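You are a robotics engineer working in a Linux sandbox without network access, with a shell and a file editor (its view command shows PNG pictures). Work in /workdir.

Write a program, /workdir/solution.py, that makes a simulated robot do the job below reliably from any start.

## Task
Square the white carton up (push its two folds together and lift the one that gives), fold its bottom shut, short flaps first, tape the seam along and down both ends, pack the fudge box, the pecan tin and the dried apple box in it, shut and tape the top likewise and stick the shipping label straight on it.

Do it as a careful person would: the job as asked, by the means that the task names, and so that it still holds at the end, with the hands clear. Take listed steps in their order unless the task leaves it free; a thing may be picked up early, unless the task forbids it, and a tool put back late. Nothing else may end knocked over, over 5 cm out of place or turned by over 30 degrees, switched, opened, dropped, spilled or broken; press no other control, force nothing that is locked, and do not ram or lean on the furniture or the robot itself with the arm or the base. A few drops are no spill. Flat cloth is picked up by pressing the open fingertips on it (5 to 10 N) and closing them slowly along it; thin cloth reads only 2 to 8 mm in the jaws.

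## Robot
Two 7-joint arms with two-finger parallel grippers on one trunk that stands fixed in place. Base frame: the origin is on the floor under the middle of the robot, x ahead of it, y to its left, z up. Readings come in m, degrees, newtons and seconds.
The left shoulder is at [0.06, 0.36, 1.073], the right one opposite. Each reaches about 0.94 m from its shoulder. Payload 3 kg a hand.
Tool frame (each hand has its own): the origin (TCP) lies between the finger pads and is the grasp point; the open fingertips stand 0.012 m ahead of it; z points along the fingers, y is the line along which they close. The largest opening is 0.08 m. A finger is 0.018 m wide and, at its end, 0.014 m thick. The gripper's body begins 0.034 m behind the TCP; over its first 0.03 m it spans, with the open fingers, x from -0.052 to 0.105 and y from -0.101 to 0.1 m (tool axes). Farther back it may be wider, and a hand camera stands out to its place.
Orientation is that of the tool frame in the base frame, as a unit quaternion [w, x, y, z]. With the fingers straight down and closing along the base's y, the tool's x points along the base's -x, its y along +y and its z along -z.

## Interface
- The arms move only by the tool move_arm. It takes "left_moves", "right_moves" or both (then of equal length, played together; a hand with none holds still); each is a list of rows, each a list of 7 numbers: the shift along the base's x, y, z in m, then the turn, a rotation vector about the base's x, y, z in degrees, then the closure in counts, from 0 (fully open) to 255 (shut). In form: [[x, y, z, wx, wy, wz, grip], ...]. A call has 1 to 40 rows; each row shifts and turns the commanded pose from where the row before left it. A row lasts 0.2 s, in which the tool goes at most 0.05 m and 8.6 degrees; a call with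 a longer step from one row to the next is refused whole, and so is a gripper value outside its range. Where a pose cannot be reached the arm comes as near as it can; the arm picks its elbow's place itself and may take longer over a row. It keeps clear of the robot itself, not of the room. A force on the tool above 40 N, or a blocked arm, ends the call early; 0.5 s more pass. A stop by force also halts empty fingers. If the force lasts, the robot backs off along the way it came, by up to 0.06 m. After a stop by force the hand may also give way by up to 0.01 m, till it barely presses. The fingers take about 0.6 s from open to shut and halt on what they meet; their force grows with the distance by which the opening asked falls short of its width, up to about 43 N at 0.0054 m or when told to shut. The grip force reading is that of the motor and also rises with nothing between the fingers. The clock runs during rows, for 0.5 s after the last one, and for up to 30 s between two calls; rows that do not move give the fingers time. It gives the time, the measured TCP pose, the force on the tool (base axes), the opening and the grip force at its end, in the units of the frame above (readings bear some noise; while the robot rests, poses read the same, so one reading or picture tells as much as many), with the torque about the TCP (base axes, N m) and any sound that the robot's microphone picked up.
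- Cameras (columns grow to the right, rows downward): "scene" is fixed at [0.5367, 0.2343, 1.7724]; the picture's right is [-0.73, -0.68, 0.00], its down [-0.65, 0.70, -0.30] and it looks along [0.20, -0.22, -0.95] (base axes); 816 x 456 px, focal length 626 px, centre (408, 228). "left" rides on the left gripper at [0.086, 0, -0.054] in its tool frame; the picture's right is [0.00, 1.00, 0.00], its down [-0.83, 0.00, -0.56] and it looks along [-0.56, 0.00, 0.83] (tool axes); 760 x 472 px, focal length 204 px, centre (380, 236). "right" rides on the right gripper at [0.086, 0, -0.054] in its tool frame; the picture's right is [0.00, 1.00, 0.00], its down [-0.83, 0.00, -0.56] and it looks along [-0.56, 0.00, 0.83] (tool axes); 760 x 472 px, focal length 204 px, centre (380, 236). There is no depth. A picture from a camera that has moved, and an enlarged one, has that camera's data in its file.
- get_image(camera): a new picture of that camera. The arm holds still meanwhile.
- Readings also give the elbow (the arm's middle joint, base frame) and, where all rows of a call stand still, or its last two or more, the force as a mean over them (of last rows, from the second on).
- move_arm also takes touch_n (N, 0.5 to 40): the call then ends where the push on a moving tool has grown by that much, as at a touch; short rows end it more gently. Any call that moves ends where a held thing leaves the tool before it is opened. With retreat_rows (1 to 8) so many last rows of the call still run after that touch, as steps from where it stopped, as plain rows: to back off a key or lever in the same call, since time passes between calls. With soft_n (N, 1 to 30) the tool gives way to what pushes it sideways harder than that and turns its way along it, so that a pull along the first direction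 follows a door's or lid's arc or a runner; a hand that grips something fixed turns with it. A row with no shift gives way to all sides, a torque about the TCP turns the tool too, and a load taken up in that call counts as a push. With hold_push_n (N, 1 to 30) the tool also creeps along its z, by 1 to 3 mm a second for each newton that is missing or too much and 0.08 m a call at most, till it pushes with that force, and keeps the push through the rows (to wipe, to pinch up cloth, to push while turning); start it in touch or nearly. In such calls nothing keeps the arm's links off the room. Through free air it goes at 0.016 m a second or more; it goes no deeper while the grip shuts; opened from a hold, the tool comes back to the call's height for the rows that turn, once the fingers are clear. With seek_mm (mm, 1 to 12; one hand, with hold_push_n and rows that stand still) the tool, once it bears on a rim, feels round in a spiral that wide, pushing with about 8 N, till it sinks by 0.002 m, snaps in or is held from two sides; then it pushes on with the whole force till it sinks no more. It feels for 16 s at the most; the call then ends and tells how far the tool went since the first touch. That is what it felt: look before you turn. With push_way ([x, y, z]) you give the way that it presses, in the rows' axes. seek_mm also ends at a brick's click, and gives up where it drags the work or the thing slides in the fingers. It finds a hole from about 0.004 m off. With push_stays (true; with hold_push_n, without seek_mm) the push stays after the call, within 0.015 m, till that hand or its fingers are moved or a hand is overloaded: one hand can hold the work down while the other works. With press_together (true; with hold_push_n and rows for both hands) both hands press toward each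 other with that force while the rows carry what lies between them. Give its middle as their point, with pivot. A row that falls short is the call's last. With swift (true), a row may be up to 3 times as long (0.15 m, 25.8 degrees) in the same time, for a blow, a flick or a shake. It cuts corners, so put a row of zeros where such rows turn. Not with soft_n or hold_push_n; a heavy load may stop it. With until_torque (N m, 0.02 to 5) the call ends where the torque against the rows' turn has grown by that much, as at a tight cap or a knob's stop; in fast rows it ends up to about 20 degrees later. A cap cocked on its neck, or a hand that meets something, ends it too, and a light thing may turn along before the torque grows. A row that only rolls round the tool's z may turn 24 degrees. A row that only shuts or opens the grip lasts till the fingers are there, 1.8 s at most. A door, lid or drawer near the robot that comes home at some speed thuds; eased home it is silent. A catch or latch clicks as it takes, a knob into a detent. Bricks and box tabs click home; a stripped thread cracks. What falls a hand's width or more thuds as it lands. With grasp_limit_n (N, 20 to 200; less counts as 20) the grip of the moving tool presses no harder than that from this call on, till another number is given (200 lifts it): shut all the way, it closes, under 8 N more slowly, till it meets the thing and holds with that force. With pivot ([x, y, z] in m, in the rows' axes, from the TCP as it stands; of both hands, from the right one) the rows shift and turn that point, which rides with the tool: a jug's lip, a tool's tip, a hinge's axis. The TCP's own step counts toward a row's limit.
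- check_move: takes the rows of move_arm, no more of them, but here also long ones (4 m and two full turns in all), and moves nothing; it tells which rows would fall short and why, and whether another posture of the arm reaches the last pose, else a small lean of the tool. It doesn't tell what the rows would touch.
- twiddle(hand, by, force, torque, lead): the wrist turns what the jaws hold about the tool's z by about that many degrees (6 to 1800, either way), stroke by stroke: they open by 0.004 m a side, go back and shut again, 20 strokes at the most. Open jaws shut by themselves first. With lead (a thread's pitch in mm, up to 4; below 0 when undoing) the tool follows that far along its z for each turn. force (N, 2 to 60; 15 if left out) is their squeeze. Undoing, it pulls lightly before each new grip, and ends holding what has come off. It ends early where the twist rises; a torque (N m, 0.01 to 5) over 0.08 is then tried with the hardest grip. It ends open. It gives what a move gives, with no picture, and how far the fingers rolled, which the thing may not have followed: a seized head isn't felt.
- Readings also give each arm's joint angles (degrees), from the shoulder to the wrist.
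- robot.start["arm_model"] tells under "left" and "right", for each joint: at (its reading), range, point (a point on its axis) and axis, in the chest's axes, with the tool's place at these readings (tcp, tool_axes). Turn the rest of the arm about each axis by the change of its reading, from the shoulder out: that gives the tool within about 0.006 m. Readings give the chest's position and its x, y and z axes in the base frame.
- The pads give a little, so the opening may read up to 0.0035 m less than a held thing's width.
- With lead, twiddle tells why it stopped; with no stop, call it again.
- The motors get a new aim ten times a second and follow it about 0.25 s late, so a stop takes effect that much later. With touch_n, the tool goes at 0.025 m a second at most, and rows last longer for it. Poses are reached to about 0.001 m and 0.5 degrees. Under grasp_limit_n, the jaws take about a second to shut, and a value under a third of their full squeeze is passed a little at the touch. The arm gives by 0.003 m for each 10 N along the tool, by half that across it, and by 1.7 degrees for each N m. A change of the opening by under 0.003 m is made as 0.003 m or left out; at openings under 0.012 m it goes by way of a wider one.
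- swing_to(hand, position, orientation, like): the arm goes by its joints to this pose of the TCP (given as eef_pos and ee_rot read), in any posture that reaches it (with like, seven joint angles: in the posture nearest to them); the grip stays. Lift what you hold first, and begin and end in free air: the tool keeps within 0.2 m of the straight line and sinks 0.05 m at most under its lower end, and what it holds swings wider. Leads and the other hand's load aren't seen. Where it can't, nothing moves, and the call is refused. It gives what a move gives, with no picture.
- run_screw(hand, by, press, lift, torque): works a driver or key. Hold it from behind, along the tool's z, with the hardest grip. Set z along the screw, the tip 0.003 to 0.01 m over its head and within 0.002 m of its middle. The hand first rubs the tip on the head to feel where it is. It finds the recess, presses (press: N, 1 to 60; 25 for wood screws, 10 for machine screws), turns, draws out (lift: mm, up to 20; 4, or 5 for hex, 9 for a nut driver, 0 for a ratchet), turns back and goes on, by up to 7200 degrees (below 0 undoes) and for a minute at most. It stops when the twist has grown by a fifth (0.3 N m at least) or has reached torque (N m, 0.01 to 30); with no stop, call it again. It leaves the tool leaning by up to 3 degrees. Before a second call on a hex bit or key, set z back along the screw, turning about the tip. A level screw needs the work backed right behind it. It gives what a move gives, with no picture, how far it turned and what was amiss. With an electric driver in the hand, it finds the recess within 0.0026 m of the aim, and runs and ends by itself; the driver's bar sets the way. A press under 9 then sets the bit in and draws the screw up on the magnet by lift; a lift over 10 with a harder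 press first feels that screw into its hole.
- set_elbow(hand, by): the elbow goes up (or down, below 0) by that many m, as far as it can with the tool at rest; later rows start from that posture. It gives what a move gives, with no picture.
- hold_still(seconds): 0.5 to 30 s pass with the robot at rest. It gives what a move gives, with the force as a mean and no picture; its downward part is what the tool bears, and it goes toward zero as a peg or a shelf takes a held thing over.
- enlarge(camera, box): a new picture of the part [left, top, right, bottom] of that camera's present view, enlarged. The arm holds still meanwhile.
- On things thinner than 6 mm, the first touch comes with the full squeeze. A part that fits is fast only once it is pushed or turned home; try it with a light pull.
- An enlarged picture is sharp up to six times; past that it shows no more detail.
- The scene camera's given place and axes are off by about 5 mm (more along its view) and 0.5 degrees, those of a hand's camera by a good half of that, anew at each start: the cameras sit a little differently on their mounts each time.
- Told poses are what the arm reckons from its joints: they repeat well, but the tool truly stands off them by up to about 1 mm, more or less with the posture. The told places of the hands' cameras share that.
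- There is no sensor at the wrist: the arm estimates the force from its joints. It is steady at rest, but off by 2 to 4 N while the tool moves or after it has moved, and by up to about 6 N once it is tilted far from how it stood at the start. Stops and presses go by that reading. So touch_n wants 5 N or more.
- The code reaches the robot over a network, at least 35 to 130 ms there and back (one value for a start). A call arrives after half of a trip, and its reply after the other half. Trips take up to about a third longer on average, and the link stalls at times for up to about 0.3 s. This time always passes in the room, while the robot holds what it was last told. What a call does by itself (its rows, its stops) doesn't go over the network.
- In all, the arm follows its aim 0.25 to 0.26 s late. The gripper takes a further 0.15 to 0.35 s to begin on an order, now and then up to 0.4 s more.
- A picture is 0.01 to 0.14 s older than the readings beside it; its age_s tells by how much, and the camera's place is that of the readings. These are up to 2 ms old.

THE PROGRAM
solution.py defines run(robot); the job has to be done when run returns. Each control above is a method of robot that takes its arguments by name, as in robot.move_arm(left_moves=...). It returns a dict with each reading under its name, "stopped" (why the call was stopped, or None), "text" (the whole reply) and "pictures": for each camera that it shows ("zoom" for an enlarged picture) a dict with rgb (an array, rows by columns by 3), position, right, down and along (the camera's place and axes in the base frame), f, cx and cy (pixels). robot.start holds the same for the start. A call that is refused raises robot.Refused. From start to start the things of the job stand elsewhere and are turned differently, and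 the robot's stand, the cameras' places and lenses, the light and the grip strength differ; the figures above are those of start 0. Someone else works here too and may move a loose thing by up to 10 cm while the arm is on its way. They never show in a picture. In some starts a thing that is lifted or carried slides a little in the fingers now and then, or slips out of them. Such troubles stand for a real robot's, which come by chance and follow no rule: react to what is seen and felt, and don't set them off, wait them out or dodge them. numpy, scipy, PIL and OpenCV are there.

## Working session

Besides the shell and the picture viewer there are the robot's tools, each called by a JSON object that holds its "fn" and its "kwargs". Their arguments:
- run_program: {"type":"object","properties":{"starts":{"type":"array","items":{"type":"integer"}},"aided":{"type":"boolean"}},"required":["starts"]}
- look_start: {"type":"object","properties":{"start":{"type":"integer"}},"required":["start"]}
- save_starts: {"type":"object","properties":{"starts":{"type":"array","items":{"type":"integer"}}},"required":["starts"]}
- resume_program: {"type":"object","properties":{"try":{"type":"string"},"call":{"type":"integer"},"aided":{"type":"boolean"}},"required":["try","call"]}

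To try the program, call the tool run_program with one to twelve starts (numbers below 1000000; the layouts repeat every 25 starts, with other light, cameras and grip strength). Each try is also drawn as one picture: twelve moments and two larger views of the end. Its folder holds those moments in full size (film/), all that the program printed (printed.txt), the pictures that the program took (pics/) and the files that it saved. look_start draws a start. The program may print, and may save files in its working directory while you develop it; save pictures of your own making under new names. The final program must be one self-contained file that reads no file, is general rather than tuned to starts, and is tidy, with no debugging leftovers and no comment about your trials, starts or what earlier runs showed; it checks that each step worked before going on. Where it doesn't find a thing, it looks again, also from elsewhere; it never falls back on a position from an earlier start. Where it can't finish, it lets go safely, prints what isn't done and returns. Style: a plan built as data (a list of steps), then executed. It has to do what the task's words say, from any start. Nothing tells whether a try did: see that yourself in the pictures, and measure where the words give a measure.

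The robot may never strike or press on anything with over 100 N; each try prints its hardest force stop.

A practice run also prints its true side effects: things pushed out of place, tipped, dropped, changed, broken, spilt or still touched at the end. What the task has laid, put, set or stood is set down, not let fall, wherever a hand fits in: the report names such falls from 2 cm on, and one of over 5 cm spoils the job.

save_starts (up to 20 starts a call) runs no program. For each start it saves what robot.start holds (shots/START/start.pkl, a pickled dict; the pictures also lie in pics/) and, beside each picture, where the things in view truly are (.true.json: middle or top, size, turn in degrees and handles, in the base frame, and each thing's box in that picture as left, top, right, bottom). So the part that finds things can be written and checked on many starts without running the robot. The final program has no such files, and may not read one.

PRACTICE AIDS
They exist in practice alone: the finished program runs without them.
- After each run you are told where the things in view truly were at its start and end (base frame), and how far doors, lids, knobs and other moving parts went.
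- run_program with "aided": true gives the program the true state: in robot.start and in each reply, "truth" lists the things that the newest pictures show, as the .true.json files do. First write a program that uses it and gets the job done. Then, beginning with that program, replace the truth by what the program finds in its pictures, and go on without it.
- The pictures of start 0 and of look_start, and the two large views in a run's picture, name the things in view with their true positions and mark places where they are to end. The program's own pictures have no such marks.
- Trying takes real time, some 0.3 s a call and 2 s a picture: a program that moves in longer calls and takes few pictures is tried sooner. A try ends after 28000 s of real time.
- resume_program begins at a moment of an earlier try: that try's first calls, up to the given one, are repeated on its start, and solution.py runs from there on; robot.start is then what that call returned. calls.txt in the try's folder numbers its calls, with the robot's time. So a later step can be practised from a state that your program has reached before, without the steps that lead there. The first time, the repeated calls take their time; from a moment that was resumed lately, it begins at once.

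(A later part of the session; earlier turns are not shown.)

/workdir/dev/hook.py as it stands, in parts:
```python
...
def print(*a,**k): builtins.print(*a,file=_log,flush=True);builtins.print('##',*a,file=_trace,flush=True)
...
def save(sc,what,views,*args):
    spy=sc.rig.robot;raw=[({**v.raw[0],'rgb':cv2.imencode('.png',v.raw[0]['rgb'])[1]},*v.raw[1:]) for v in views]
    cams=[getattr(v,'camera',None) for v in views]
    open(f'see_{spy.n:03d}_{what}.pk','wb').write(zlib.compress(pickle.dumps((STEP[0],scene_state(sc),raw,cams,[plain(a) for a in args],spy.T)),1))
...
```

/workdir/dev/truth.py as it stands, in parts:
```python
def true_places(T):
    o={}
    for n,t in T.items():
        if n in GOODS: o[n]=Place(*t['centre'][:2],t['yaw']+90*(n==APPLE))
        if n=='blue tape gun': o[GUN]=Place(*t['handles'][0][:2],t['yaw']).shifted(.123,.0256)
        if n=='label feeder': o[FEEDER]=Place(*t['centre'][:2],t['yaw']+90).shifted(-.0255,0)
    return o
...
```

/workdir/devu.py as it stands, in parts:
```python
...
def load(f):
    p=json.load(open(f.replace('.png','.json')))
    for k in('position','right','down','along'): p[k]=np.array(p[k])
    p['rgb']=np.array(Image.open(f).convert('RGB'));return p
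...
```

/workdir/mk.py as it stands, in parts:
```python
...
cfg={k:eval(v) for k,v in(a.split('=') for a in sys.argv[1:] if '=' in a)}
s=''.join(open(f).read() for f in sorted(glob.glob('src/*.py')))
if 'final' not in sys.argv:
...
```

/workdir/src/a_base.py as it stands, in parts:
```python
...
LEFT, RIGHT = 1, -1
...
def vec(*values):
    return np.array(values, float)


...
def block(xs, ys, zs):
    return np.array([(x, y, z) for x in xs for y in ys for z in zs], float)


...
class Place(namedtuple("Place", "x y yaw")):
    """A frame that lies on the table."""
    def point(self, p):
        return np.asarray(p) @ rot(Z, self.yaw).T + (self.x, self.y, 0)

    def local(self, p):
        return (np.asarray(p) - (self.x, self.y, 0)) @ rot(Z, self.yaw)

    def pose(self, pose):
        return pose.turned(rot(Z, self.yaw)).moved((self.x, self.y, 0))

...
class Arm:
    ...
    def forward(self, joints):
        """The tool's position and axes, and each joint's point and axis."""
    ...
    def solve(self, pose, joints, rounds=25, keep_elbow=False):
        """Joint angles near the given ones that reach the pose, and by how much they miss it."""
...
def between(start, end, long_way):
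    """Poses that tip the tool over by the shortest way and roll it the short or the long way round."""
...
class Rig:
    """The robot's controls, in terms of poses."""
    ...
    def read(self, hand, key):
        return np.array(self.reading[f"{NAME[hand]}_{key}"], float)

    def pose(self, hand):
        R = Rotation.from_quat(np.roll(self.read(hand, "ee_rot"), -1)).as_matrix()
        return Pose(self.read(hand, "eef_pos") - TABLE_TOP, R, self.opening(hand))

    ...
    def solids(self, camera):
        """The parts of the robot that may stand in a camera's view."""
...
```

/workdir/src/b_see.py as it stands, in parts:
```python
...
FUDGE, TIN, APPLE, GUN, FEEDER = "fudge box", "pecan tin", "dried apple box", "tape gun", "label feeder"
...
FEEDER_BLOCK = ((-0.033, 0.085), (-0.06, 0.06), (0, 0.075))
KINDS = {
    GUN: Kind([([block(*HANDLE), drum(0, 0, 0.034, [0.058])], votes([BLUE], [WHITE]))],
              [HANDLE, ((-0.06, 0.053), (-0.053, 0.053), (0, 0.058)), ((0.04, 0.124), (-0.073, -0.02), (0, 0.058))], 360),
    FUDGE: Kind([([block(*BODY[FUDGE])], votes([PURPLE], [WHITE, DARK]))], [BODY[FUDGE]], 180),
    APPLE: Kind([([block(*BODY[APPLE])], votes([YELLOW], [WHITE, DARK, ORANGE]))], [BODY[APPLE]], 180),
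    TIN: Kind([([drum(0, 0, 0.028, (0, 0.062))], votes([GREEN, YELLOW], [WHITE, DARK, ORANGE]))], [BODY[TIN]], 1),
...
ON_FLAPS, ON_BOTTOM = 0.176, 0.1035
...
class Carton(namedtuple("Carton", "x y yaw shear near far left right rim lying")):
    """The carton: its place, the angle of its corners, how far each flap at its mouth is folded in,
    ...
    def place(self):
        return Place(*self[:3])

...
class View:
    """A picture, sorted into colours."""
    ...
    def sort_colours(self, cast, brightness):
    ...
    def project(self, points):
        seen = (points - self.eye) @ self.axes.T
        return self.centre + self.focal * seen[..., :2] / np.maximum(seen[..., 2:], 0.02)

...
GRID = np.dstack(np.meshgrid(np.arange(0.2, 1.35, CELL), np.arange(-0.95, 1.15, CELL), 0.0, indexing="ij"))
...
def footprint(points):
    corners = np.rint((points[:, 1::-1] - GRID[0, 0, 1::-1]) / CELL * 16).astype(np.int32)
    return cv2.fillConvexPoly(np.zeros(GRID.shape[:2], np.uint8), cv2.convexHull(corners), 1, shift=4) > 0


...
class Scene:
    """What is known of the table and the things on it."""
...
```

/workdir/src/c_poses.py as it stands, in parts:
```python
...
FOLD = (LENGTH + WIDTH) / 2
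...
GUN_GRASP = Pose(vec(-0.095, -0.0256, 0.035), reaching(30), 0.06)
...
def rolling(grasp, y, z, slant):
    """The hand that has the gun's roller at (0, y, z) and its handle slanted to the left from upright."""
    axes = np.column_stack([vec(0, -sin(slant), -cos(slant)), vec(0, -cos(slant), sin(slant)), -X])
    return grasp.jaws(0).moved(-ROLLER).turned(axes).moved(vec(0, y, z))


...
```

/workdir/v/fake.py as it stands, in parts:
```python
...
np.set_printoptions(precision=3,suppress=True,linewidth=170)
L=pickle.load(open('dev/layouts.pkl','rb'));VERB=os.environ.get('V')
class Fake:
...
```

View /workdir/v/a.png

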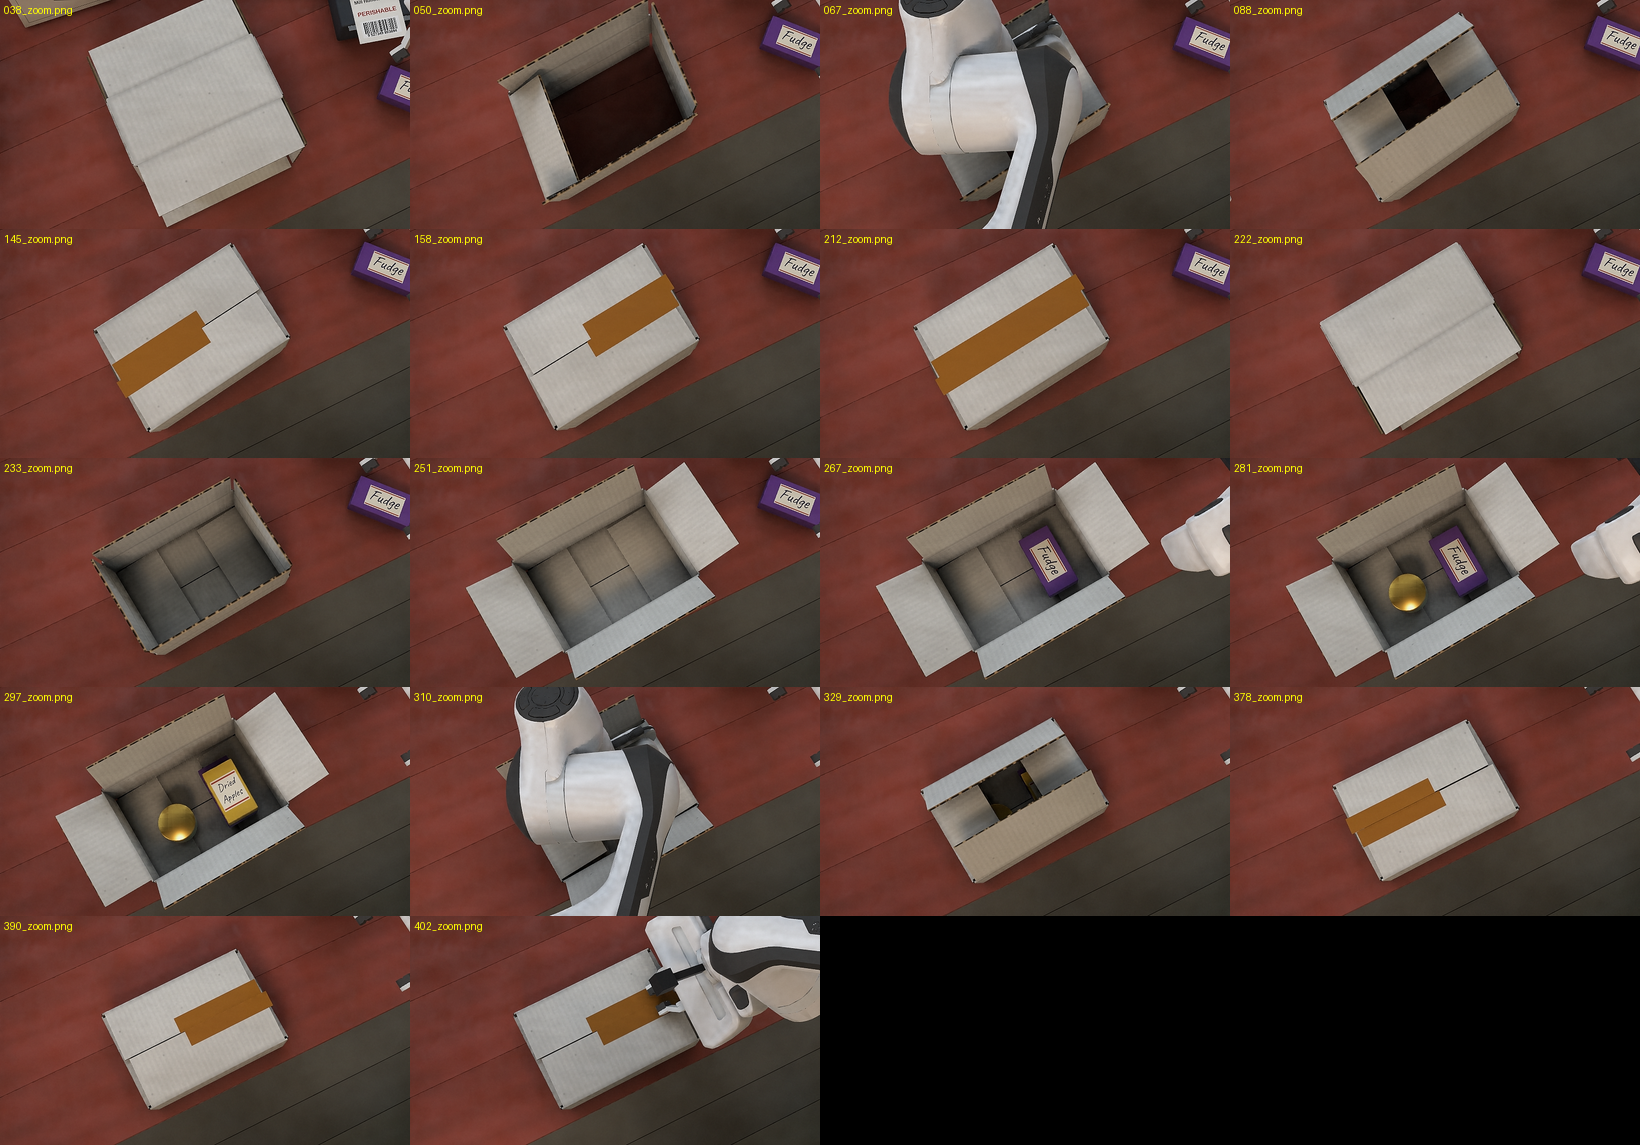

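```bash
cd /workdir && sed -n '/^## 2 sq/,/^## 6 /p' runs/053_start37/trace.txt | grep -v '^##' | cut -c1-200; sed -n '/^## 15 /,/^293 /p' runs/053_start1/trace.txt | grep -v '^##' | cut -c1-200
```

```text
7 11s mo travel:840<square_up:1047 |r p[690 -92 57] w49.9 F[-2 1 0] q[37 49 -13 88 -3 51 119] 
8 13s mo square_up:1048 |r p[689 -76 17] w49.9 F[-0 -1 -1] q[44 56 -22 84 8 50 115] 
9 14s mo square_up:1049 |r p[689 -83 117] w49.9 F[-1 -0 -1] q[49 46 -28 88 9 57 112] 
10 17s mo travel:840<square_up:1050 |l p[685 327 34] w29.6 F[0 -2 1] q[2 41 -2 106 36 39 61] |r p[689 -95 37] w29.9 F[-0 -1 -1] q[27 46 -7 97 42 37 78] 
11 19s mo square_up:1051 |l p[684 327 14] w29.6 F[0 -2 4] q[2 43 -2 105 37 37 60] |r p[689 -95 17] w29.9 F[-1 1 -1] q[26 49 -6 96 43 36 77] 
12 22s mo square_up:1052 |l p[685 311 16] w29.6 F[2 7 6] q[3 43 -2 105 37 37 62] |r p[690 -78 37] w29.9 F[-1 -12 -2] q[28 47 -7 95 41 37 80] 
13 28s mo square_up:1053 |l p[685 243 33] w29.6 F[2 5 1] q[-18 52 18 98 60 59 39] |r p[691 -17 163] w29.9 F[-1 -5 8] q[36 38 -12 92 35 47 92] 
14 29s mo square_up:1054 |r p[690 -16 163] w59.8 F[-3 -4 7] q[36 38 -12 92 35 47 92] 
15 30s mo square_up:1055 |r p[690 -16 163] w59.8 F[-4 -4 17] q[35 38 -12 92 36 47 92] 
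16 33s mo square_up:1057 |l p[581 245 99] w0.0 F[3 -2 -1] q[-29 32 25 129 85 59 23] |r p[690 -16 163] w59.8 F[-3 -2 16] q[35 38 -12 92 36 47 92] 
17 38s mo square_up:1058 |l p[633 172 99] w0.0 F[-1 5 -1] q[-20 34 31 128 144 44 -1] |r p[693 -17 162] w60.3 F[0 -4 14] q[36 38 -12 93 36 45 92] 
18 41s mo square_up:1059 |l p[564 246 99] w0.0 F[3 -3 -0] q[-30 31 24 132 86 59 21] |r p[693 -16 162] w60.6 F[2 -2 12] q[36 38 -12 93 36 45 92] 
19 42s mo square_up:1060 |r p[689 -27 184] w60.1 F[-0 1 -1] q[35 35 -12 94 34 49 93] 
20 45s mo travel:840<go_home:848 |l p[746 371 301] w80.1 F[2 -2 1] q[-30 43 20 74 47 91 62] |r p[585 -118 301] w80.1 F[2 0 -3] q[16 6 -6 128 81 62 52] 
21 47s sw go_home:852<observe:879 |r p[584 -118 300] w80.1 F[1 -1 -3] q[-30 7 42 128 78 58 53] 
25 51s mo travel:840<stand_up:1069 |l p[564 218 155] w49.9 F[4 1 0] q[-35 25 34 147 131 72 -90] 
26 52s mo stand_up:1070 |l p[600 184 156] w49.9 F[2 2 0] q[-31 29 35 139 135 67 -90] 
27 54s mo stand_up:1071 |l p[600 184 156] w3.4 F[4 1 2] q[-31 29 35 139 135 67 -90] 
28 59s mo stand_up:1075 |l p[757 179 248] w3.4 F[1 -3 14] q[-13 38 26 85 28 61 78] 
29 60s mo stand_up:1076 |l p[757 180 248] w30.4 F[2 -2 0] q[-13 38 25 85 28 62 78] 
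30 62s mo stand_up:1077 |l p[759 218 287] w30.4 F[2 -2 1] q[-16 35 25 83 28 67 78] 
31 63s mo travel:840<go_home:848 |l p[745 371 300] w80.1 F[3 -3 1] q[-35 44 27 76 43 89 64] 
35 65s mo fold_short_flaps:1121 |l p[681 267 304] w49.9 F[2 -1 1] q[-36 28 32 102 56 78 57] |r p[668 -49 303] w49.9 F[1 -0 -3] q[-21 27 42 108 71 51 58] 
36 67s mo fold_short_flaps:1122 |l p[680 232 225] w49.9 F[2 -1 0] q[-33 36 33 104 56 70 51] |r p[670 -14 224] w49.9 F[0 -1 -2] q[-15 38 40 105 72 45 51] 
37 70s mo fold_short_flaps:1126 |l p[679 204 178] w49.9 F[2 -3 7] q[-30 41 33 104 57 64 48] |r p[670 40 177] w49.9 F[1 2 4] q[-8 46 40 99 73 39 49] 
38 72s mo fold_short_flaps:1128 |l p[681 266 264] w49.9 F[3 -4 0] q[-32 28 30 104 50 70 58] 
39 73s mo travel:840<go_home:848 |l p[745 371 300] w80.1 F[1 -4 0] q[-34 43 26 76 43 89 64] 
41 77s mo fold_short_flaps:1131 |l p[679 143 250] w80.1 F[1 -0 1] q[-4 38 30 78 -11 85 26] 
42 80s mo fold_short_flaps:1132 |l p[679 123 188] w80.1 F[1 -0 4] q[-1 43 28 80 -12 79 28] 
43 82s mo fold_short_flaps:1133 |r p[662 -42 217] w49.9 F[1 0 -2] q[-17 37 38 106 69 50 51] 
44 83s mo travel:840<go_home:848 |r p[583 -118 300] w80.1 F[0 -1 -3] q[-28 7 41 128 78 58 53] 
47 85s mo fold_long_flaps:1151 |r p[612 -9 235] w49.9 F[2 -2 -2] q[-21 37 43 113 83 59 39] 
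48 86s mo fold_long_flaps:1151 |r p[611 32 235] w49.9 F[2 -0 -4] q[-17 39 44 110 85 55 39] 
49 87s mo fold_long_flaps:1151 |r p[610 31 235] w3.4 F[0 -1 -3] q[-17 39 44 110 85 55 39] 
50 89s mo fold_long_flaps:1152 |r p[647 32 222] w3.4 F[-2 -5 -1] q[-13 45 39 101 79 59 82] 
51 91s mo fold_long_flaps:1153 |l p[712 124 292] w49.9 F[2 -1 1] q[2 46 29 58 -12 97 27] 
52 93s mo fold_long_flaps:1154 |r p[667 33 201] w4.7 F[1 -2 15] q[-10 51 36 93 76 63 116] 
53 97s mo fold_long_flaps:1155 |l p[725 311 304] w49.9 F[3 -3 1] q[-35 32 31 93 46 73 65] |r p[667 33 201] w4.7 F[1 -2 15] q[-10 51 36 93 76 63 116] 
54 98s mo fold_long_flaps:1156 |l p[754 260 235] w49.9 F[4 -2 1] q[-34 52 35 86 60 76 54] |r p[667 33 201] w4.7 F[2 -1 16] q[-9 51 36 93 76 63 116] 
55 99s mo fold_long_flaps:1156 |l p[756 220 234] w49.9 F[4 -1 1] q[-32 51 36 87 61 73 53] |r p[667 34 201] w4.7 F[1 -2 16] q[-9 51 36 93 76 63 116] 
56 101s mo fold_long_flaps:1156 |l p[757 222 235] w3.4 F[11 1 1] q[-32 51 37 87 61 73 53] |r p[664 34 201] w4.7 F[-6 -6 17] q[-9 51 35 93 75 64 117] 
57 105s mo fold_long_flaps:1157 |l p[701 222 198] w4.7 F[13 4 24] q[-44 51 46 104 65 63 -33] |r p[663 34 201] w4.7 F[-8 -5 16] q[-9 51 35 93 74 64 117] 
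58 106s mo fold_long_flaps:1158 |l p[717 219 220] w3.4 F[5 1 0] q[-40 48 43 100 64 67 5] |r p[648 31 220] w3.4 F[2 -3 -2] q[-13 46 39 100 78 60 84] 
59 108s mo fold_long_flaps:1159 |l p[716 219 221] w30.4 F[2 -2 0] q[-40 48 43 100 64 67 5] |r p[648 32 221] w30.4 F[2 -2 -3] q[-12 46 39 100 78 59 84] 
60 110s mo fold_long_flaps:1160 |l p[714 264 221] w30.4 F[4 -2 0] q[-42 48 41 99 62 71 6] |r p[649 -13 221] w30.4 F[1 0 -2] q[-17 43 38 103 77 63 84] 
61 112s mo travel:840<go_home:848 |l p[744 371 300] w80.1 F[3 -4 1] q[-35 44 28 76 42 88 64] |r p[583 -118 300] w79.8 F[3 0 -2] q[-27 7 39 128 78 58 53] 
259 474s mo fold_short_flaps:1121 |l p[667 344 186] w49.9 F[2 0 -0] q[-38 38 26 103 52 76 46] |r p[663 -87 184] w56.7 F[-2 -3 -0] q[-22 39 38 108 67 51 47] 
260 476s mo fold_short_flaps:1122 |l p[667 308 107] w49.9 F[2 1 -2] q[-34 47 26 102 53 69 42] |r p[664 -52 104] w49.7 F[-3 -2 -1] q[-17 51 38 103 67 45 42] 
261 482s mo fold_short_flaps:1126 |l p[666 209 103] w49.9 F[2 -2 4] q[-29 47 31 105 59 60 41] |r p[664 46 106] w49.7 F[-2 -3 5] q[-7 56 40 95 69 39 44] 
262 483s mo fold_short_flaps:1128 |l p[666 272 190] w49.9 F[2 -0 -2] q[-31 32 28 109 52 64 51] 
263 486s mo travel:840<go_home:848 |l p[720 381 298] w80.1 F[1 0 -2] q[-37 36 25 88 48 84 60] 
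265 489s mo fold_short_flaps:1131 |l p[665 148 176] w80.1 F[0 0 -0] q[-3 39 27 87 -11 75 25] 
266 492s mo fold_short_flaps:1132 |l p[666 130 114] w80.1 F[1 1 2] q[-0 45 25 86 -13 69 27] 
267 494s mo fold_short_flaps:1133 |r p[643 -35 144] w49.7 F[-2 -2 0] q[-18 45 40 108 71 44 42] 
268 496s mo travel:840<go_home:848 |r p[599 -120 300] w79.8 F[-2 -1 -1] q[-32 13 43 123 70 60 55] 
271 499s mo fold_long_flaps:1151 |r p[555 -13 152] w51.7 F[-1 -3 -2] q[-22 36 47 126 103 41 -17] 
272 500s mo fold_long_flaps:1151 |r p[555 27 152] w51.7 F[-2 -4 0] q[-17 39 48 122 107 38 -18] 
273 502s mo fold_long_flaps:1151 |r p[555 27 152] w3.4 F[-2 -4 -1] q[-17 39 48 122 107 38 -18] 
274 505s mo fold_long_flaps:1152 |r p[626 25 149] w3.4 F[-4 -6 -2] q[-9 49 35 100 68 57 85] 
275 507s mo fold_long_flaps:1153 |l p[699 128 216] w49.9 F[0 -0 -1] q[1 44 26 71 -11 85 25] 
276 509s mo fold_long_flaps:1154 |r p[646 27 121] w3.4 F[-4 -3 1] q[-4 59 29 86 66 71 118] 
277 512s mo fold_long_flaps:1155 |l p[718 311 230] w49.9 F[1 -1 -2] q[-33 37 29 95 46 70 58] 
278 514s mo fold_long_flaps:1156 |l p[760 265 158] w49.9 F[2 -1 -2] q[-26 58 28 76 48 78 72] 
279 514s mo fold_long_flaps:1156 |l p[760 225 157] w49.9 F[1 0 -2] q[-25 58 31 78 48 74 72] 
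280 516s mo fold_long_flaps:1156 |l p[760 225 157] w3.4 F[2 0 -2] q[-25 58 31 78 48 74 72] 
281 521s mo fold_long_flaps:1157 |l p[688 226 122] w4.2 F[10 3 12] q[-49 59 51 110 68 48 -45] |r p[645 27 121] w3.4 F[-6 -4 -3] q[-4 59 28 86 66 72 118] 
282 522s mo fold_long_flaps:1158 |l p[705 225 145] w3.4 F[1 2 -4] q[-41 50 44 106 63 51 -1] |r p[628 26 148] w3.4 F[-2 -2 -5] q[-6 48 32 98 69 59 86] 
283 524s mo fold_long_flaps:1159 |l p[704 225 146] w30.4 F[1 1 -2] q[-41 50 44 106 63 51 -1] |r p[627 27 149] w30.4 F[-2 -1 -2] q[-6 48 32 98 69 59 87] 
284 525s mo fold_long_flaps:1160 |l p[705 270 146] w30.4 F[3 -1 -2] q[-44 50 42 105 60 56 0] |r p[627 -18 149] w30.4 F[-3 -2 -1] q[-10 46 30 102 68 63 86] 
285 528s mo travel:840<go_home:848 |l p[720 380 298] w80.1 F[2 0 -3] q[-42 37 32 88 44 81 62] |r p[600 -120 300] w79.6 F[-2 -2 -1] q[-22 11 32 122 72 62 55] 
289 530s mo hold_shut:1199<tape_half:1245 |r p[664 39 193] w79.6 F[-3 -4 -1] q[0 38 31 100 59 37 66] 
290 531s mo hold_shut:1200<tape_half:1245 |r p[664 38 174] w79.6 F[-2 -2 1] q[1 40 31 99 60 36 64] 
291 538s mo hold_shut:1206<tape_half:1245 |r p[663 40 123] w19.5 F[-9 -5 26] q[1 47 32 98 61 33 58] 
293 542s mo travel:840<approach:977 |l p[823 498 143] w80.1 F[0 -1 -1] q[12 49 -29 86 64 35 109] |r p[663 40 122] w19.5 F[-9 -5 26] q[1 47 32 98 62 32 57] 
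```

```bash
cd /workdir && python3 - <<'E'
import glob,pickle
exec(''.join(open(f).read() for f in sorted(glob.glob('src/*.py'))))
from PIL import Image
L=pickle.load(open('dev/layouts.pkl','rb'));tiles=[]
for s in range(25):
    places,carton,table,clutter,S=L[s];sc=Scene(None);sc.places={k:Place(*v) for k,v in places.items()};sc.carton=Carton(*carton)
    im=np.zeros(GRID.shape,np.uint8);im[table]=(90,30,30);im[clutter]=(120,120,60)
    for b in sc.carton.solids(): im[footprint(b)]=220
    for n,c in((FUDGE,(160,60,220)),(TIN,(0,200,0)),(APPLE,(240,220,0)),(GUN,(60,120,255)),(FEEDER,(0,200,200))):
        for b in KINDS[n].body: im[footprint(sc.places[n].point(block(*b)))]=c
    im[footprint(block((.665,.675),(.125,.135),[0]))]=(255,0,0)
    t=np.ascontiguousarray(im[30:200,60:380][::-1,::-1]);cv2.putText(t,str(s),(3,14),0,.5,(255,255,255));tiles.append(t)
    f=sc.carton.place.local(sc.places[FEEDER].point(block(*FEEDER_BLOCK)))
    print(s,np.round(carton[:3],2),'feeder x',f[:,0].min().round(2),f[:,0].max().round(2),'gap',(-FOLD-f[:,1].max()).round(3),'F',np.round(places[FEEDER],2),'G',np.round(places[GUN],2))
Image.fromarray(np.vstack([np.hstack(tiles[i:i+5]) for i in range(0,25,5)])).save('v/a.png')
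E
```

```text
0 [ 0.72  0.14 -3.  ] feeder x 0.08 0.21 gap 0.138 F [ 0.82 -0.25  0.  ] G [ 0.77  0.44 -5.  ]
1 [ 0.75  0.17 -2.  ] feeder x -0.02 0.13 gap 0.119 F [  0.77  -0.2  -19.  ] G [  0.93   0.48 -18.5 ]
2 [ 0.59  0.31 22.  ] feeder x 0.07 0.2 gap 0.08 F [ 0.82  0.05 26.  ] G [ 0.63  0.64 -2.25]
3 [0.66 0.25 9.  ] feeder x 0.02 0.16 gap 0.145 F [ 0.79 -0.13  0.  ] G [  0.8    0.65 -23.  ]
4 [ 0.75  0.11 -7.  ] feeder x 0.07 0.19 gap 0.054 F [ 0.82 -0.2  -7.  ] G [  0.86   0.49 -12.  ]
5 [ 0.75  0.12 -6.  ] feeder x 0.06 0.18 gap 0.15 F [ 0.81 -0.28 -6.  ] G [  0.84   0.4  -12.5 ]
6 [ 0.67  0.28 29.  ] feeder x 0.01 0.13 gap 0.061 F [ 0.86  0.04 29.  ] G [0.74 0.63 8.  ]
7 [0.7  0.17 5.  ] feeder x 0.07 0.23 gap 0.002 F [  0.85  -0.07 -30.  ] G [  0.77   0.56 -24.  ]
8 [0.69 0.09 6.  ] feeder x 0.03 0.17 gap 0.048 F [ 0.79 -0.21 18.  ] G [ 0.88  0.51 -0.25]
9 [  0.74   0.14 -15.  ] feeder x 0.12 0.27 gap -0.011 F [ 0.83 -0.15  1.  ] G [ 0.78  0.54 -6.  ]
10 [  0.71   0.05 -13.  ] feeder x 0.09 0.21 gap 0.017 F [  0.77  -0.23 -14.  ] G [  0.94   0.34 -23.  ]
11 [  0.75   0.28 -14.  ] feeder x 0.23 0.36 gap 0.107 F [ 0.92 -0.13 -8.  ] G [ 0.92  0.6  -5.  ]
12 [0.69 0.1  1.  ] feeder x 0.05 0.21 gap 0.068 F [  0.8   -0.22 -25.  ] G [  0.96   0.39 -45.  ]
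13 [ 0.76  0.28 10.  ] feeder x 0.01 0.16 gap 0.072 F [  0.87  -0.03 -10.  ] G [  0.88   0.61 -26.  ]
14 [0.74 0.07 0.  ] feeder x -0.02 0.13 gap 0.026 F [ 0.77 -0.22 13.  ] G [0.77 0.39 3.  ]
15 [ 0.64  0.17 -1.  ] feeder x 0.07 0.22 gap 0.113 F [ 0.75 -0.21 17.  ] G [  0.84   0.47 -14.  ]
16 [ 0.72  0.28 15.  ] feeder x 0.0 0.16 gap 0.104 F [  0.87  -0.05 -16.  ] G [0.86 0.6  7.  ]
17 [0.68 0.24 2.  ] feeder x 0.13 0.27 gap 0.008 F [ 0.86 -0.01 -8.  ] G [  0.67   0.66 -19.  ]
18 [0.66 0.34 8.  ] feeder x 0.16 0.29 gap 0.056 F [ 0.9   0.07 12.  ] G [ 0.68  0.68 12.  ]
19 [0.65 0.24 8.  ] feeder x 0.14 0.27 gap 0.077 F [ 0.87 -0.07 16.  ] G [ 0.76  0.71 15.25]
20 [ 0.63  0.37 21.  ] feeder x -0.05 0.11 gap 0.046 F [  0.75   0.1  -11.  ] G [  0.79   0.7  -17.  ]
21 [0.7  0.21 2.  ] feeder x 0.07 0.19 gap 0.055 F [ 0.82 -0.09  2.  ] G [ 0.75  0.6  -4.5 ]
22 [ 0.7   0.23 16.  ] feeder x -0.03 0.12 gap 0.018 F [ 0.79 -0.02 -1.  ] G [  0.77   0.66 -13.5 ]
23 [  0.69   0.02 -16.  ] feeder x 0.05 0.17 gap 0.007 F [  0.7   -0.25 -13.  ] G [  0.85   0.32 -18.  ]
24 [  0.69   0.15 -15.  ] feeder x 0.19 0.34 gap -0.048 F [ 0.87 -0.13  7.  ] G [0.82 0.59 7.  ]
```

View /workdir/v/a.png

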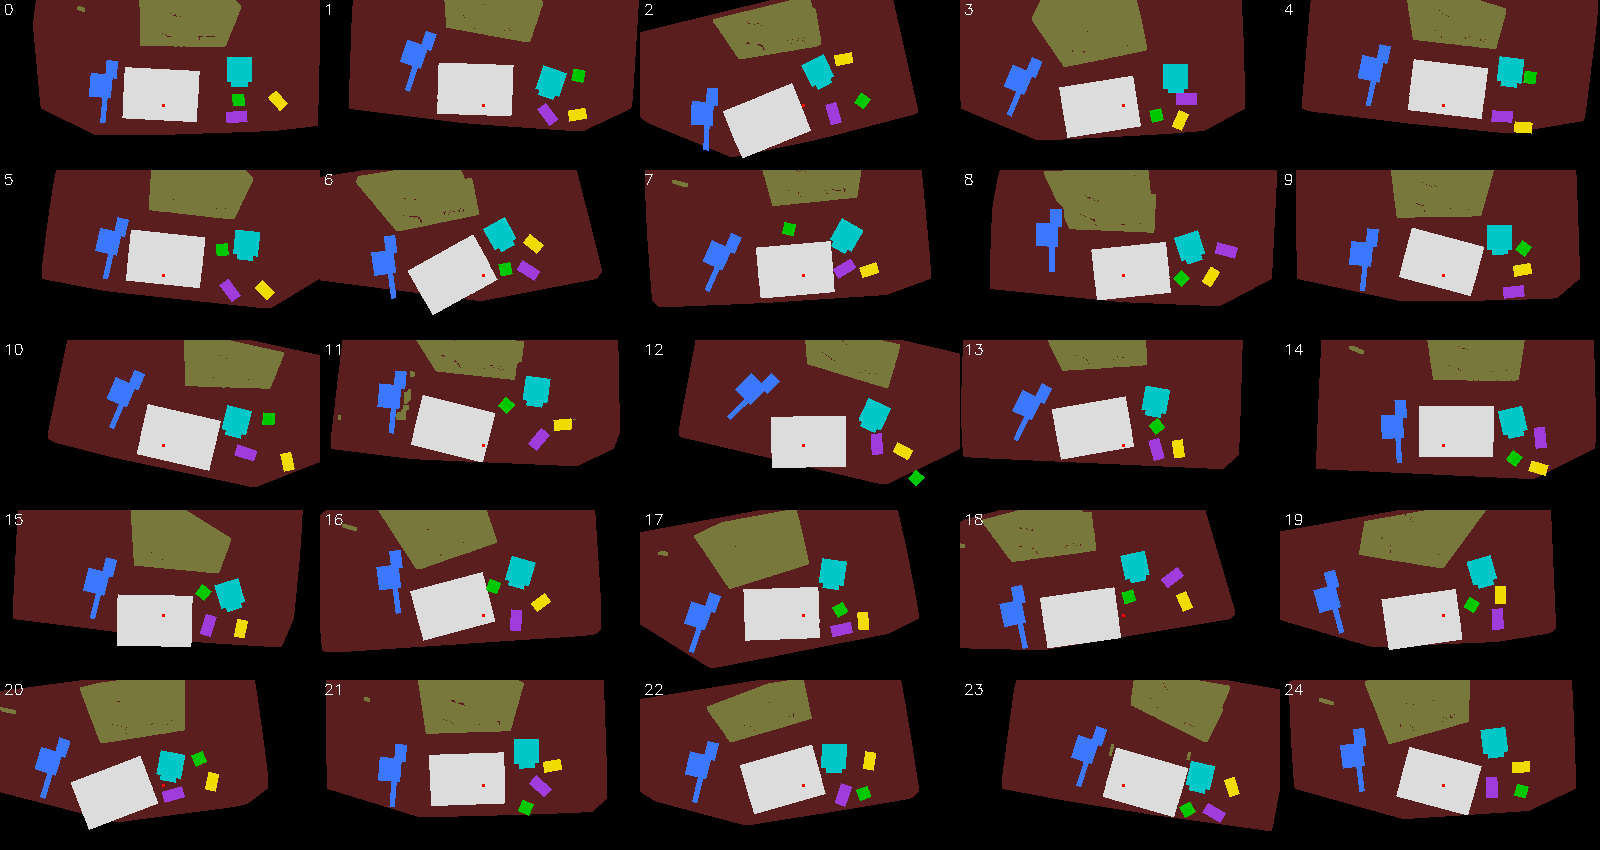

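```bash
cd /workdir && cat > v/pre.py <<'E'
import glob,pickle,time,zlib,os
exec(compile(''.join(open(f).read() for f in sorted(glob.glob('src/*.py'))),'sol','exec'))
exec(open('dev/truth.py').read())
from PIL import Image
np.set_printoptions(precision=3,suppress=True,linewidth=170)
def I(v): return '['+' '.join(f'{x:.0f}' for x in v)+']'
L=pickle.load(open('dev/layouts.pkl','rb'))
class R_:
    def __init__(s,S): s.start=S
rig=Rig(R_(L[0][4]))
E
python3 - <<'E'
exec(open('v/pre.py').read())
arm=rig.arms[LEFT]
def dense(ps): return [p for a,b in zip(ps,ps[1:]) for p in between(a,b,0)]
for st in(Place(.67,.13,0),Place(.62,.25,15)):
 for rim in(ON_FLAPS,ON_BOTTOM):
  at=lambda y,z,s:st.pose(rolling(GUN_GRASP,y,rim+z,s))
  way=[at(.2,.12,40),at(-.008,.06,38),at(-.008,.012,38),at(.07,.012,38),at(.106,.012,50),at(.125,0,65),at(.12,-.045,65),at(.125,-.045,28),at(.17,-.045,28),at(.25,.1,30)]
  P=dense(way);print(st,rim,way[0].p)
  for j3 in(-100,-70,-40,-10,20,50,80):
    q,m=arm.solve(way[0],vec(-j3*.8,25,j3,125,110,45,-60),80,True);Q=[q];w=m
    for p in P: q,m=arm.solve(p,q);Q.append(q);w=max(w,m)
    Q=np.array(Q);print('  ',I(Q[0]),'elbow',arm.forward(Q[0])[2][3].round(2),'min',I(Q.min(0)),'max',I(Q.max(0)),round(w,4),round(abs(np.diff(Q,axis=0)).max()))
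E
```

```text
Place(x=0.67, y=0.13, yaw=0) 0.176 [0.664 0.437 0.476]
   [79 30 -100 124 111 52 -62] elbow [0.17 0.23 0.61] min [55 25 -117 124 100 35 -79] max [108 45 -72 137 135 73 -49] 0.1046 20
   [70 -38 -70 135 10 -3 -4] elbow [0.07 0.55 0.6 ] min [67 -74 -106 134 -23 -31 -9] max [117 -18 -69 144 20 -2 16] 0.0069 18
   [36 -15 -40 126 82 18 -56] elbow [0.08 0.41 0.65] min [26 -15 -42 117 75 2 -112] max [43 14 -25 134 151 60 -56] 0.0003 15
   [2 -11 -10 126 88 25 -57] elbow [0.08 0.37 0.66] min [-5 -11 -10 118 83 3 -113] max [11 11 7 134 151 55 -57] 0.0003 16
   [-31 -11 20 126 92 30 -57] elbow [0.09 0.34 0.66] min [-39 -12 20 119 87 4 -114] max [-22 12 41 133 151 50 -57] 0.0003 15
   [-65 -18 50 126 97 40 -56] elbow [0.1  0.29 0.65] min [-81 -22 50 124 94 12 -117] max [-60 23 85 133 142 40 -56] 0.0003 19
   [-102 -29 80 125 103 55 -55] elbow [0.17 0.24 0.62] min [-124 -47 64 125 101 37 -77] max [-73 -26 107 137 135 74 -48] 0.1294 20
Place(x=0.67, y=0.13, yaw=0) 0.1035 [0.664 0.437 0.404]
   [77 40 -100 129 118 61 -61] elbow [0.18 0.19 0.59] min [51 40 -106 129 116 41 -78] max [102 54 -66 138 147 85 -54] 0.0312 12
   [69 -21 -70 127 97 10 -79] elbow [0.1  0.47 0.64] min [37 -21 -75 122 94 6 -110] max [73 33 -54 135 154 75 -74] 0.0002 17
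   [33 -8 -40 128 102 23 -75] elbow [0.1  0.39 0.65] min [19 -8 -40 122 99 11 -119] max [42 24 -27 134 158 68 -75] 0.0002 12
   [1 -6 -10 128 103 27 -73] elbow [0.11 0.37 0.66] min [-8 -6 -10 121 100 11 -125] max [11 21 3 133 161 61 -73] 0.0002 14
   [-30 -7 20 129 104 30 -72] elbow [0.11 0.36 0.66] min [-30 -7 5 121 101 11 -128] max [-2 21 35 133 162 57 -72] 0.0003 18
   [-62 -10 50 129 106 35 -71] elbow [0.11 0.33 0.65] min [-62 -11 5 120 101 9 -128] max [-3 21 70 133 162 57 -71] 0.0004 28
   [-103 -40 80 129 118 61 -61] elbow [0.18 0.19 0.59] min [-129 -54 74 129 116 41 -78] max [-78 -40 114 138 147 85 -54] 0.0313 12
Place(x=0.62, y=0.25, yaw=15) 0.176 [0.535 0.545 0.476]
   [51 68 -100 139 121 111 -81] elbow [0.3  0.19 0.46] min [51 66 -125 139 118 64 -81] max [100 93 -90 159 154 111 -20] 0.2635 43
   [47 -67 -70 143 -84 16 69] elbow [-0.07  0.62  0.48] min [47 -96 -105 140 -142 8 62] max [78 -55 -66 150 -84 43 117] 0.0057 15
   [27 -41 -40 148 48 -0 -31] elbow [-0.06  0.48  0.61] min [25 -72 -104 148 -20 -31 -31] max [66 -11 -23 161 52 -0 37] 0.0264 30
   [-10 -29 -10 143 84 20 -54] elbow [-0.03  0.36  0.65] min [-27 -29 -10 133 79 4 -117] max [-4 -3 32 152 156 56 -54] 0.0003 16
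   [-48 -31 20 143 94 37 -55] elbow [0.02 0.27 0.64] min [-60 -32 20 139 90 13 -98] max [-42 -4 58 152 140 58 -55] 0.0002 12
   [-94 -55 50 145 109 71 -48] elbow [0.14 0.14 0.56] min [-115 -74 50 144 108 50 -63] max [-74 -42 86 157 143 86 -31] 0.0002 10
   [-109 -97 80 158 162 91 -37] elbow [0.24 0.09 0.31] min [-116 -97 55 146 120 66 -46] max [-80 -70 91 159 162 101 -18] 0.1318 30
Place(x=0.62, y=0.25, yaw=15) 0.1035 [0.535 0.545 0.404]
   [69 97 -100 158 159 96 -37] elbow [0.25 0.1  0.31] min [57 66 -117 151 125 62 -58] max [103 97 -76 160 162 102 -22] 0.0712 20
   [53 -45 -70 126 162 -11 -162] elbow [-0.    0.57  0.57] min [-61 -45 -70 126 104 -11 -162] max [53 11 59 152 162 60 -76] 0.0161 45
   [24 -32 -40 143 102 7 -83] elbow [-0.02  0.45  0.64] min [-61 -32 -40 138 102 7 -124] max [24 11 59 152 162 60 -76] 0.0002 41
   [-11 -24 -10 146 103 23 -75] elbow [0.   0.36 0.65] min [-61 -25 -10 138 103 13 -124] max [-9 11 59 152 162 60 -75] 0.0003 17
   [-46 -26 20 147 106 35 -70] elbow [0.03 0.29 0.65] min [-63 -26 20 140 104 16 -124] max [-41 11 60 152 161 60 -70] 0.0002 12
   [-83 -41 50 149 112 57 -62] elbow [0.1  0.18 0.61] min [-137 -54 49 146 109 36 -90] max [-70 -25 108 156 147 83 -55] 0.0002 18
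   [-113 -97 80 158 162 99 -37] elbow [0.26 0.1  0.31] min [-123 -97 63 151 125 62 -58] max [-77 -66 104 160 162 102 -22] 0.073 22
```

```bash
cd /workdir && cat >> v/pre.py <<'E'
def rich(x):
    if isinstance(x,tuple) and x and isinstance(x[0],str) and x[0][0]=='@': return globals()[x[0][1:]](*x[1])
    if isinstance(x,dict): return {k:rich(v) for k,v in x.items()}
    return x
def load(f):
    step,S,raw,cams,args,T=pickle.loads(zlib.decompress(open(f,'rb').read()));sc=Scene(None);vars(sc).update(rich(S));V=[]
    for r,c in zip(raw,cams):
        v=View({**r[0],'rgb':cv2.imdecode(r[0]['rgb'],1)},*r[1:]);v.sort_colours(*sc.light[c]);v.camera=c;V.append(v)
    return step,sc,V,[rich(a) for a in args],T
PAL=np.array([(255,255,255),(150,40,40),(160,60,220),(60,120,255),(0,200,0),(240,220,0),(255,130,0),(40,40,40),(0,90,90)],np.uint8)
def crop(v,solids,size=400,pad=.35,cls=False,more=()):
    im=(PAL[v.colours] if cls else np.clip(v.rgb,0,255).astype(np.uint8)).copy();p=v.project(np.vstack(solids));c=(p.min(0)+p.max(0))/2;h=np.ptp(p,axis=0).max()*(.5+pad);k=size/2/h
    im=cv2.warpAffine(im,np.array([[k,0,size/2-k*c[0]],[0,k,size/2-k*c[1]]]),(size,size),flags=cv2.INTER_NEAREST if cls else cv2.INTER_CUBIC)
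    for S,col in((solids,(0,255,0)),(more,(255,0,255))):
        for s in S: cv2.polylines(im,[cv2.convexHull(np.rint(((v.project(s)-c)*k+size/2)*16).astype(np.int32))],True,col,1,cv2.LINE_AA,4)
    return im
def sheet(tiles,cols=4,out='v/a.png'):
    tiles=list(tiles)+[tiles[0]*0]*(-len(tiles)%cols);Image.fromarray(np.vstack([np.hstack(tiles[i:i+cols]) for i in range(0,len(tiles),cols)])).save(out)
E
python3 - <<'E'
exec(open('v/pre.py').read())
t=[]
for f in glob.glob('runs/053*/see_003_label.pk'):
    _,sc,V,a,T=load(f);P=true_places(T)[FEEDER];S=[P.point(block(*b)) for b in KINDS[FEEDER].body]
    t+=[crop(V[1],S),crop(V[1],S,cls=True)]
for f in ['runs/053_start1/see_078_tape.pk','runs/053_start37/see_070_tape.pk']:
    _,sc,V,a,T=load(f);P=true_places(T)[GUN];S=[P.point(b) for b in KINDS[GUN].layers[0][0]]
    t+=[crop(V[0],S),crop(V[0],S,cls=True)]
for f in ['runs/053_start1/see_119_carton.pk','runs/053_start1/see_333_carton.pk']:
    _,sc,V,a,T=load(f);S=a[0].solids()[-1:]
    t+=[crop(V[0],S,pad=.1),crop(V[0],S,cls=True,pad=.1)]
sheet(t)
E
```

```text
(no output)
```

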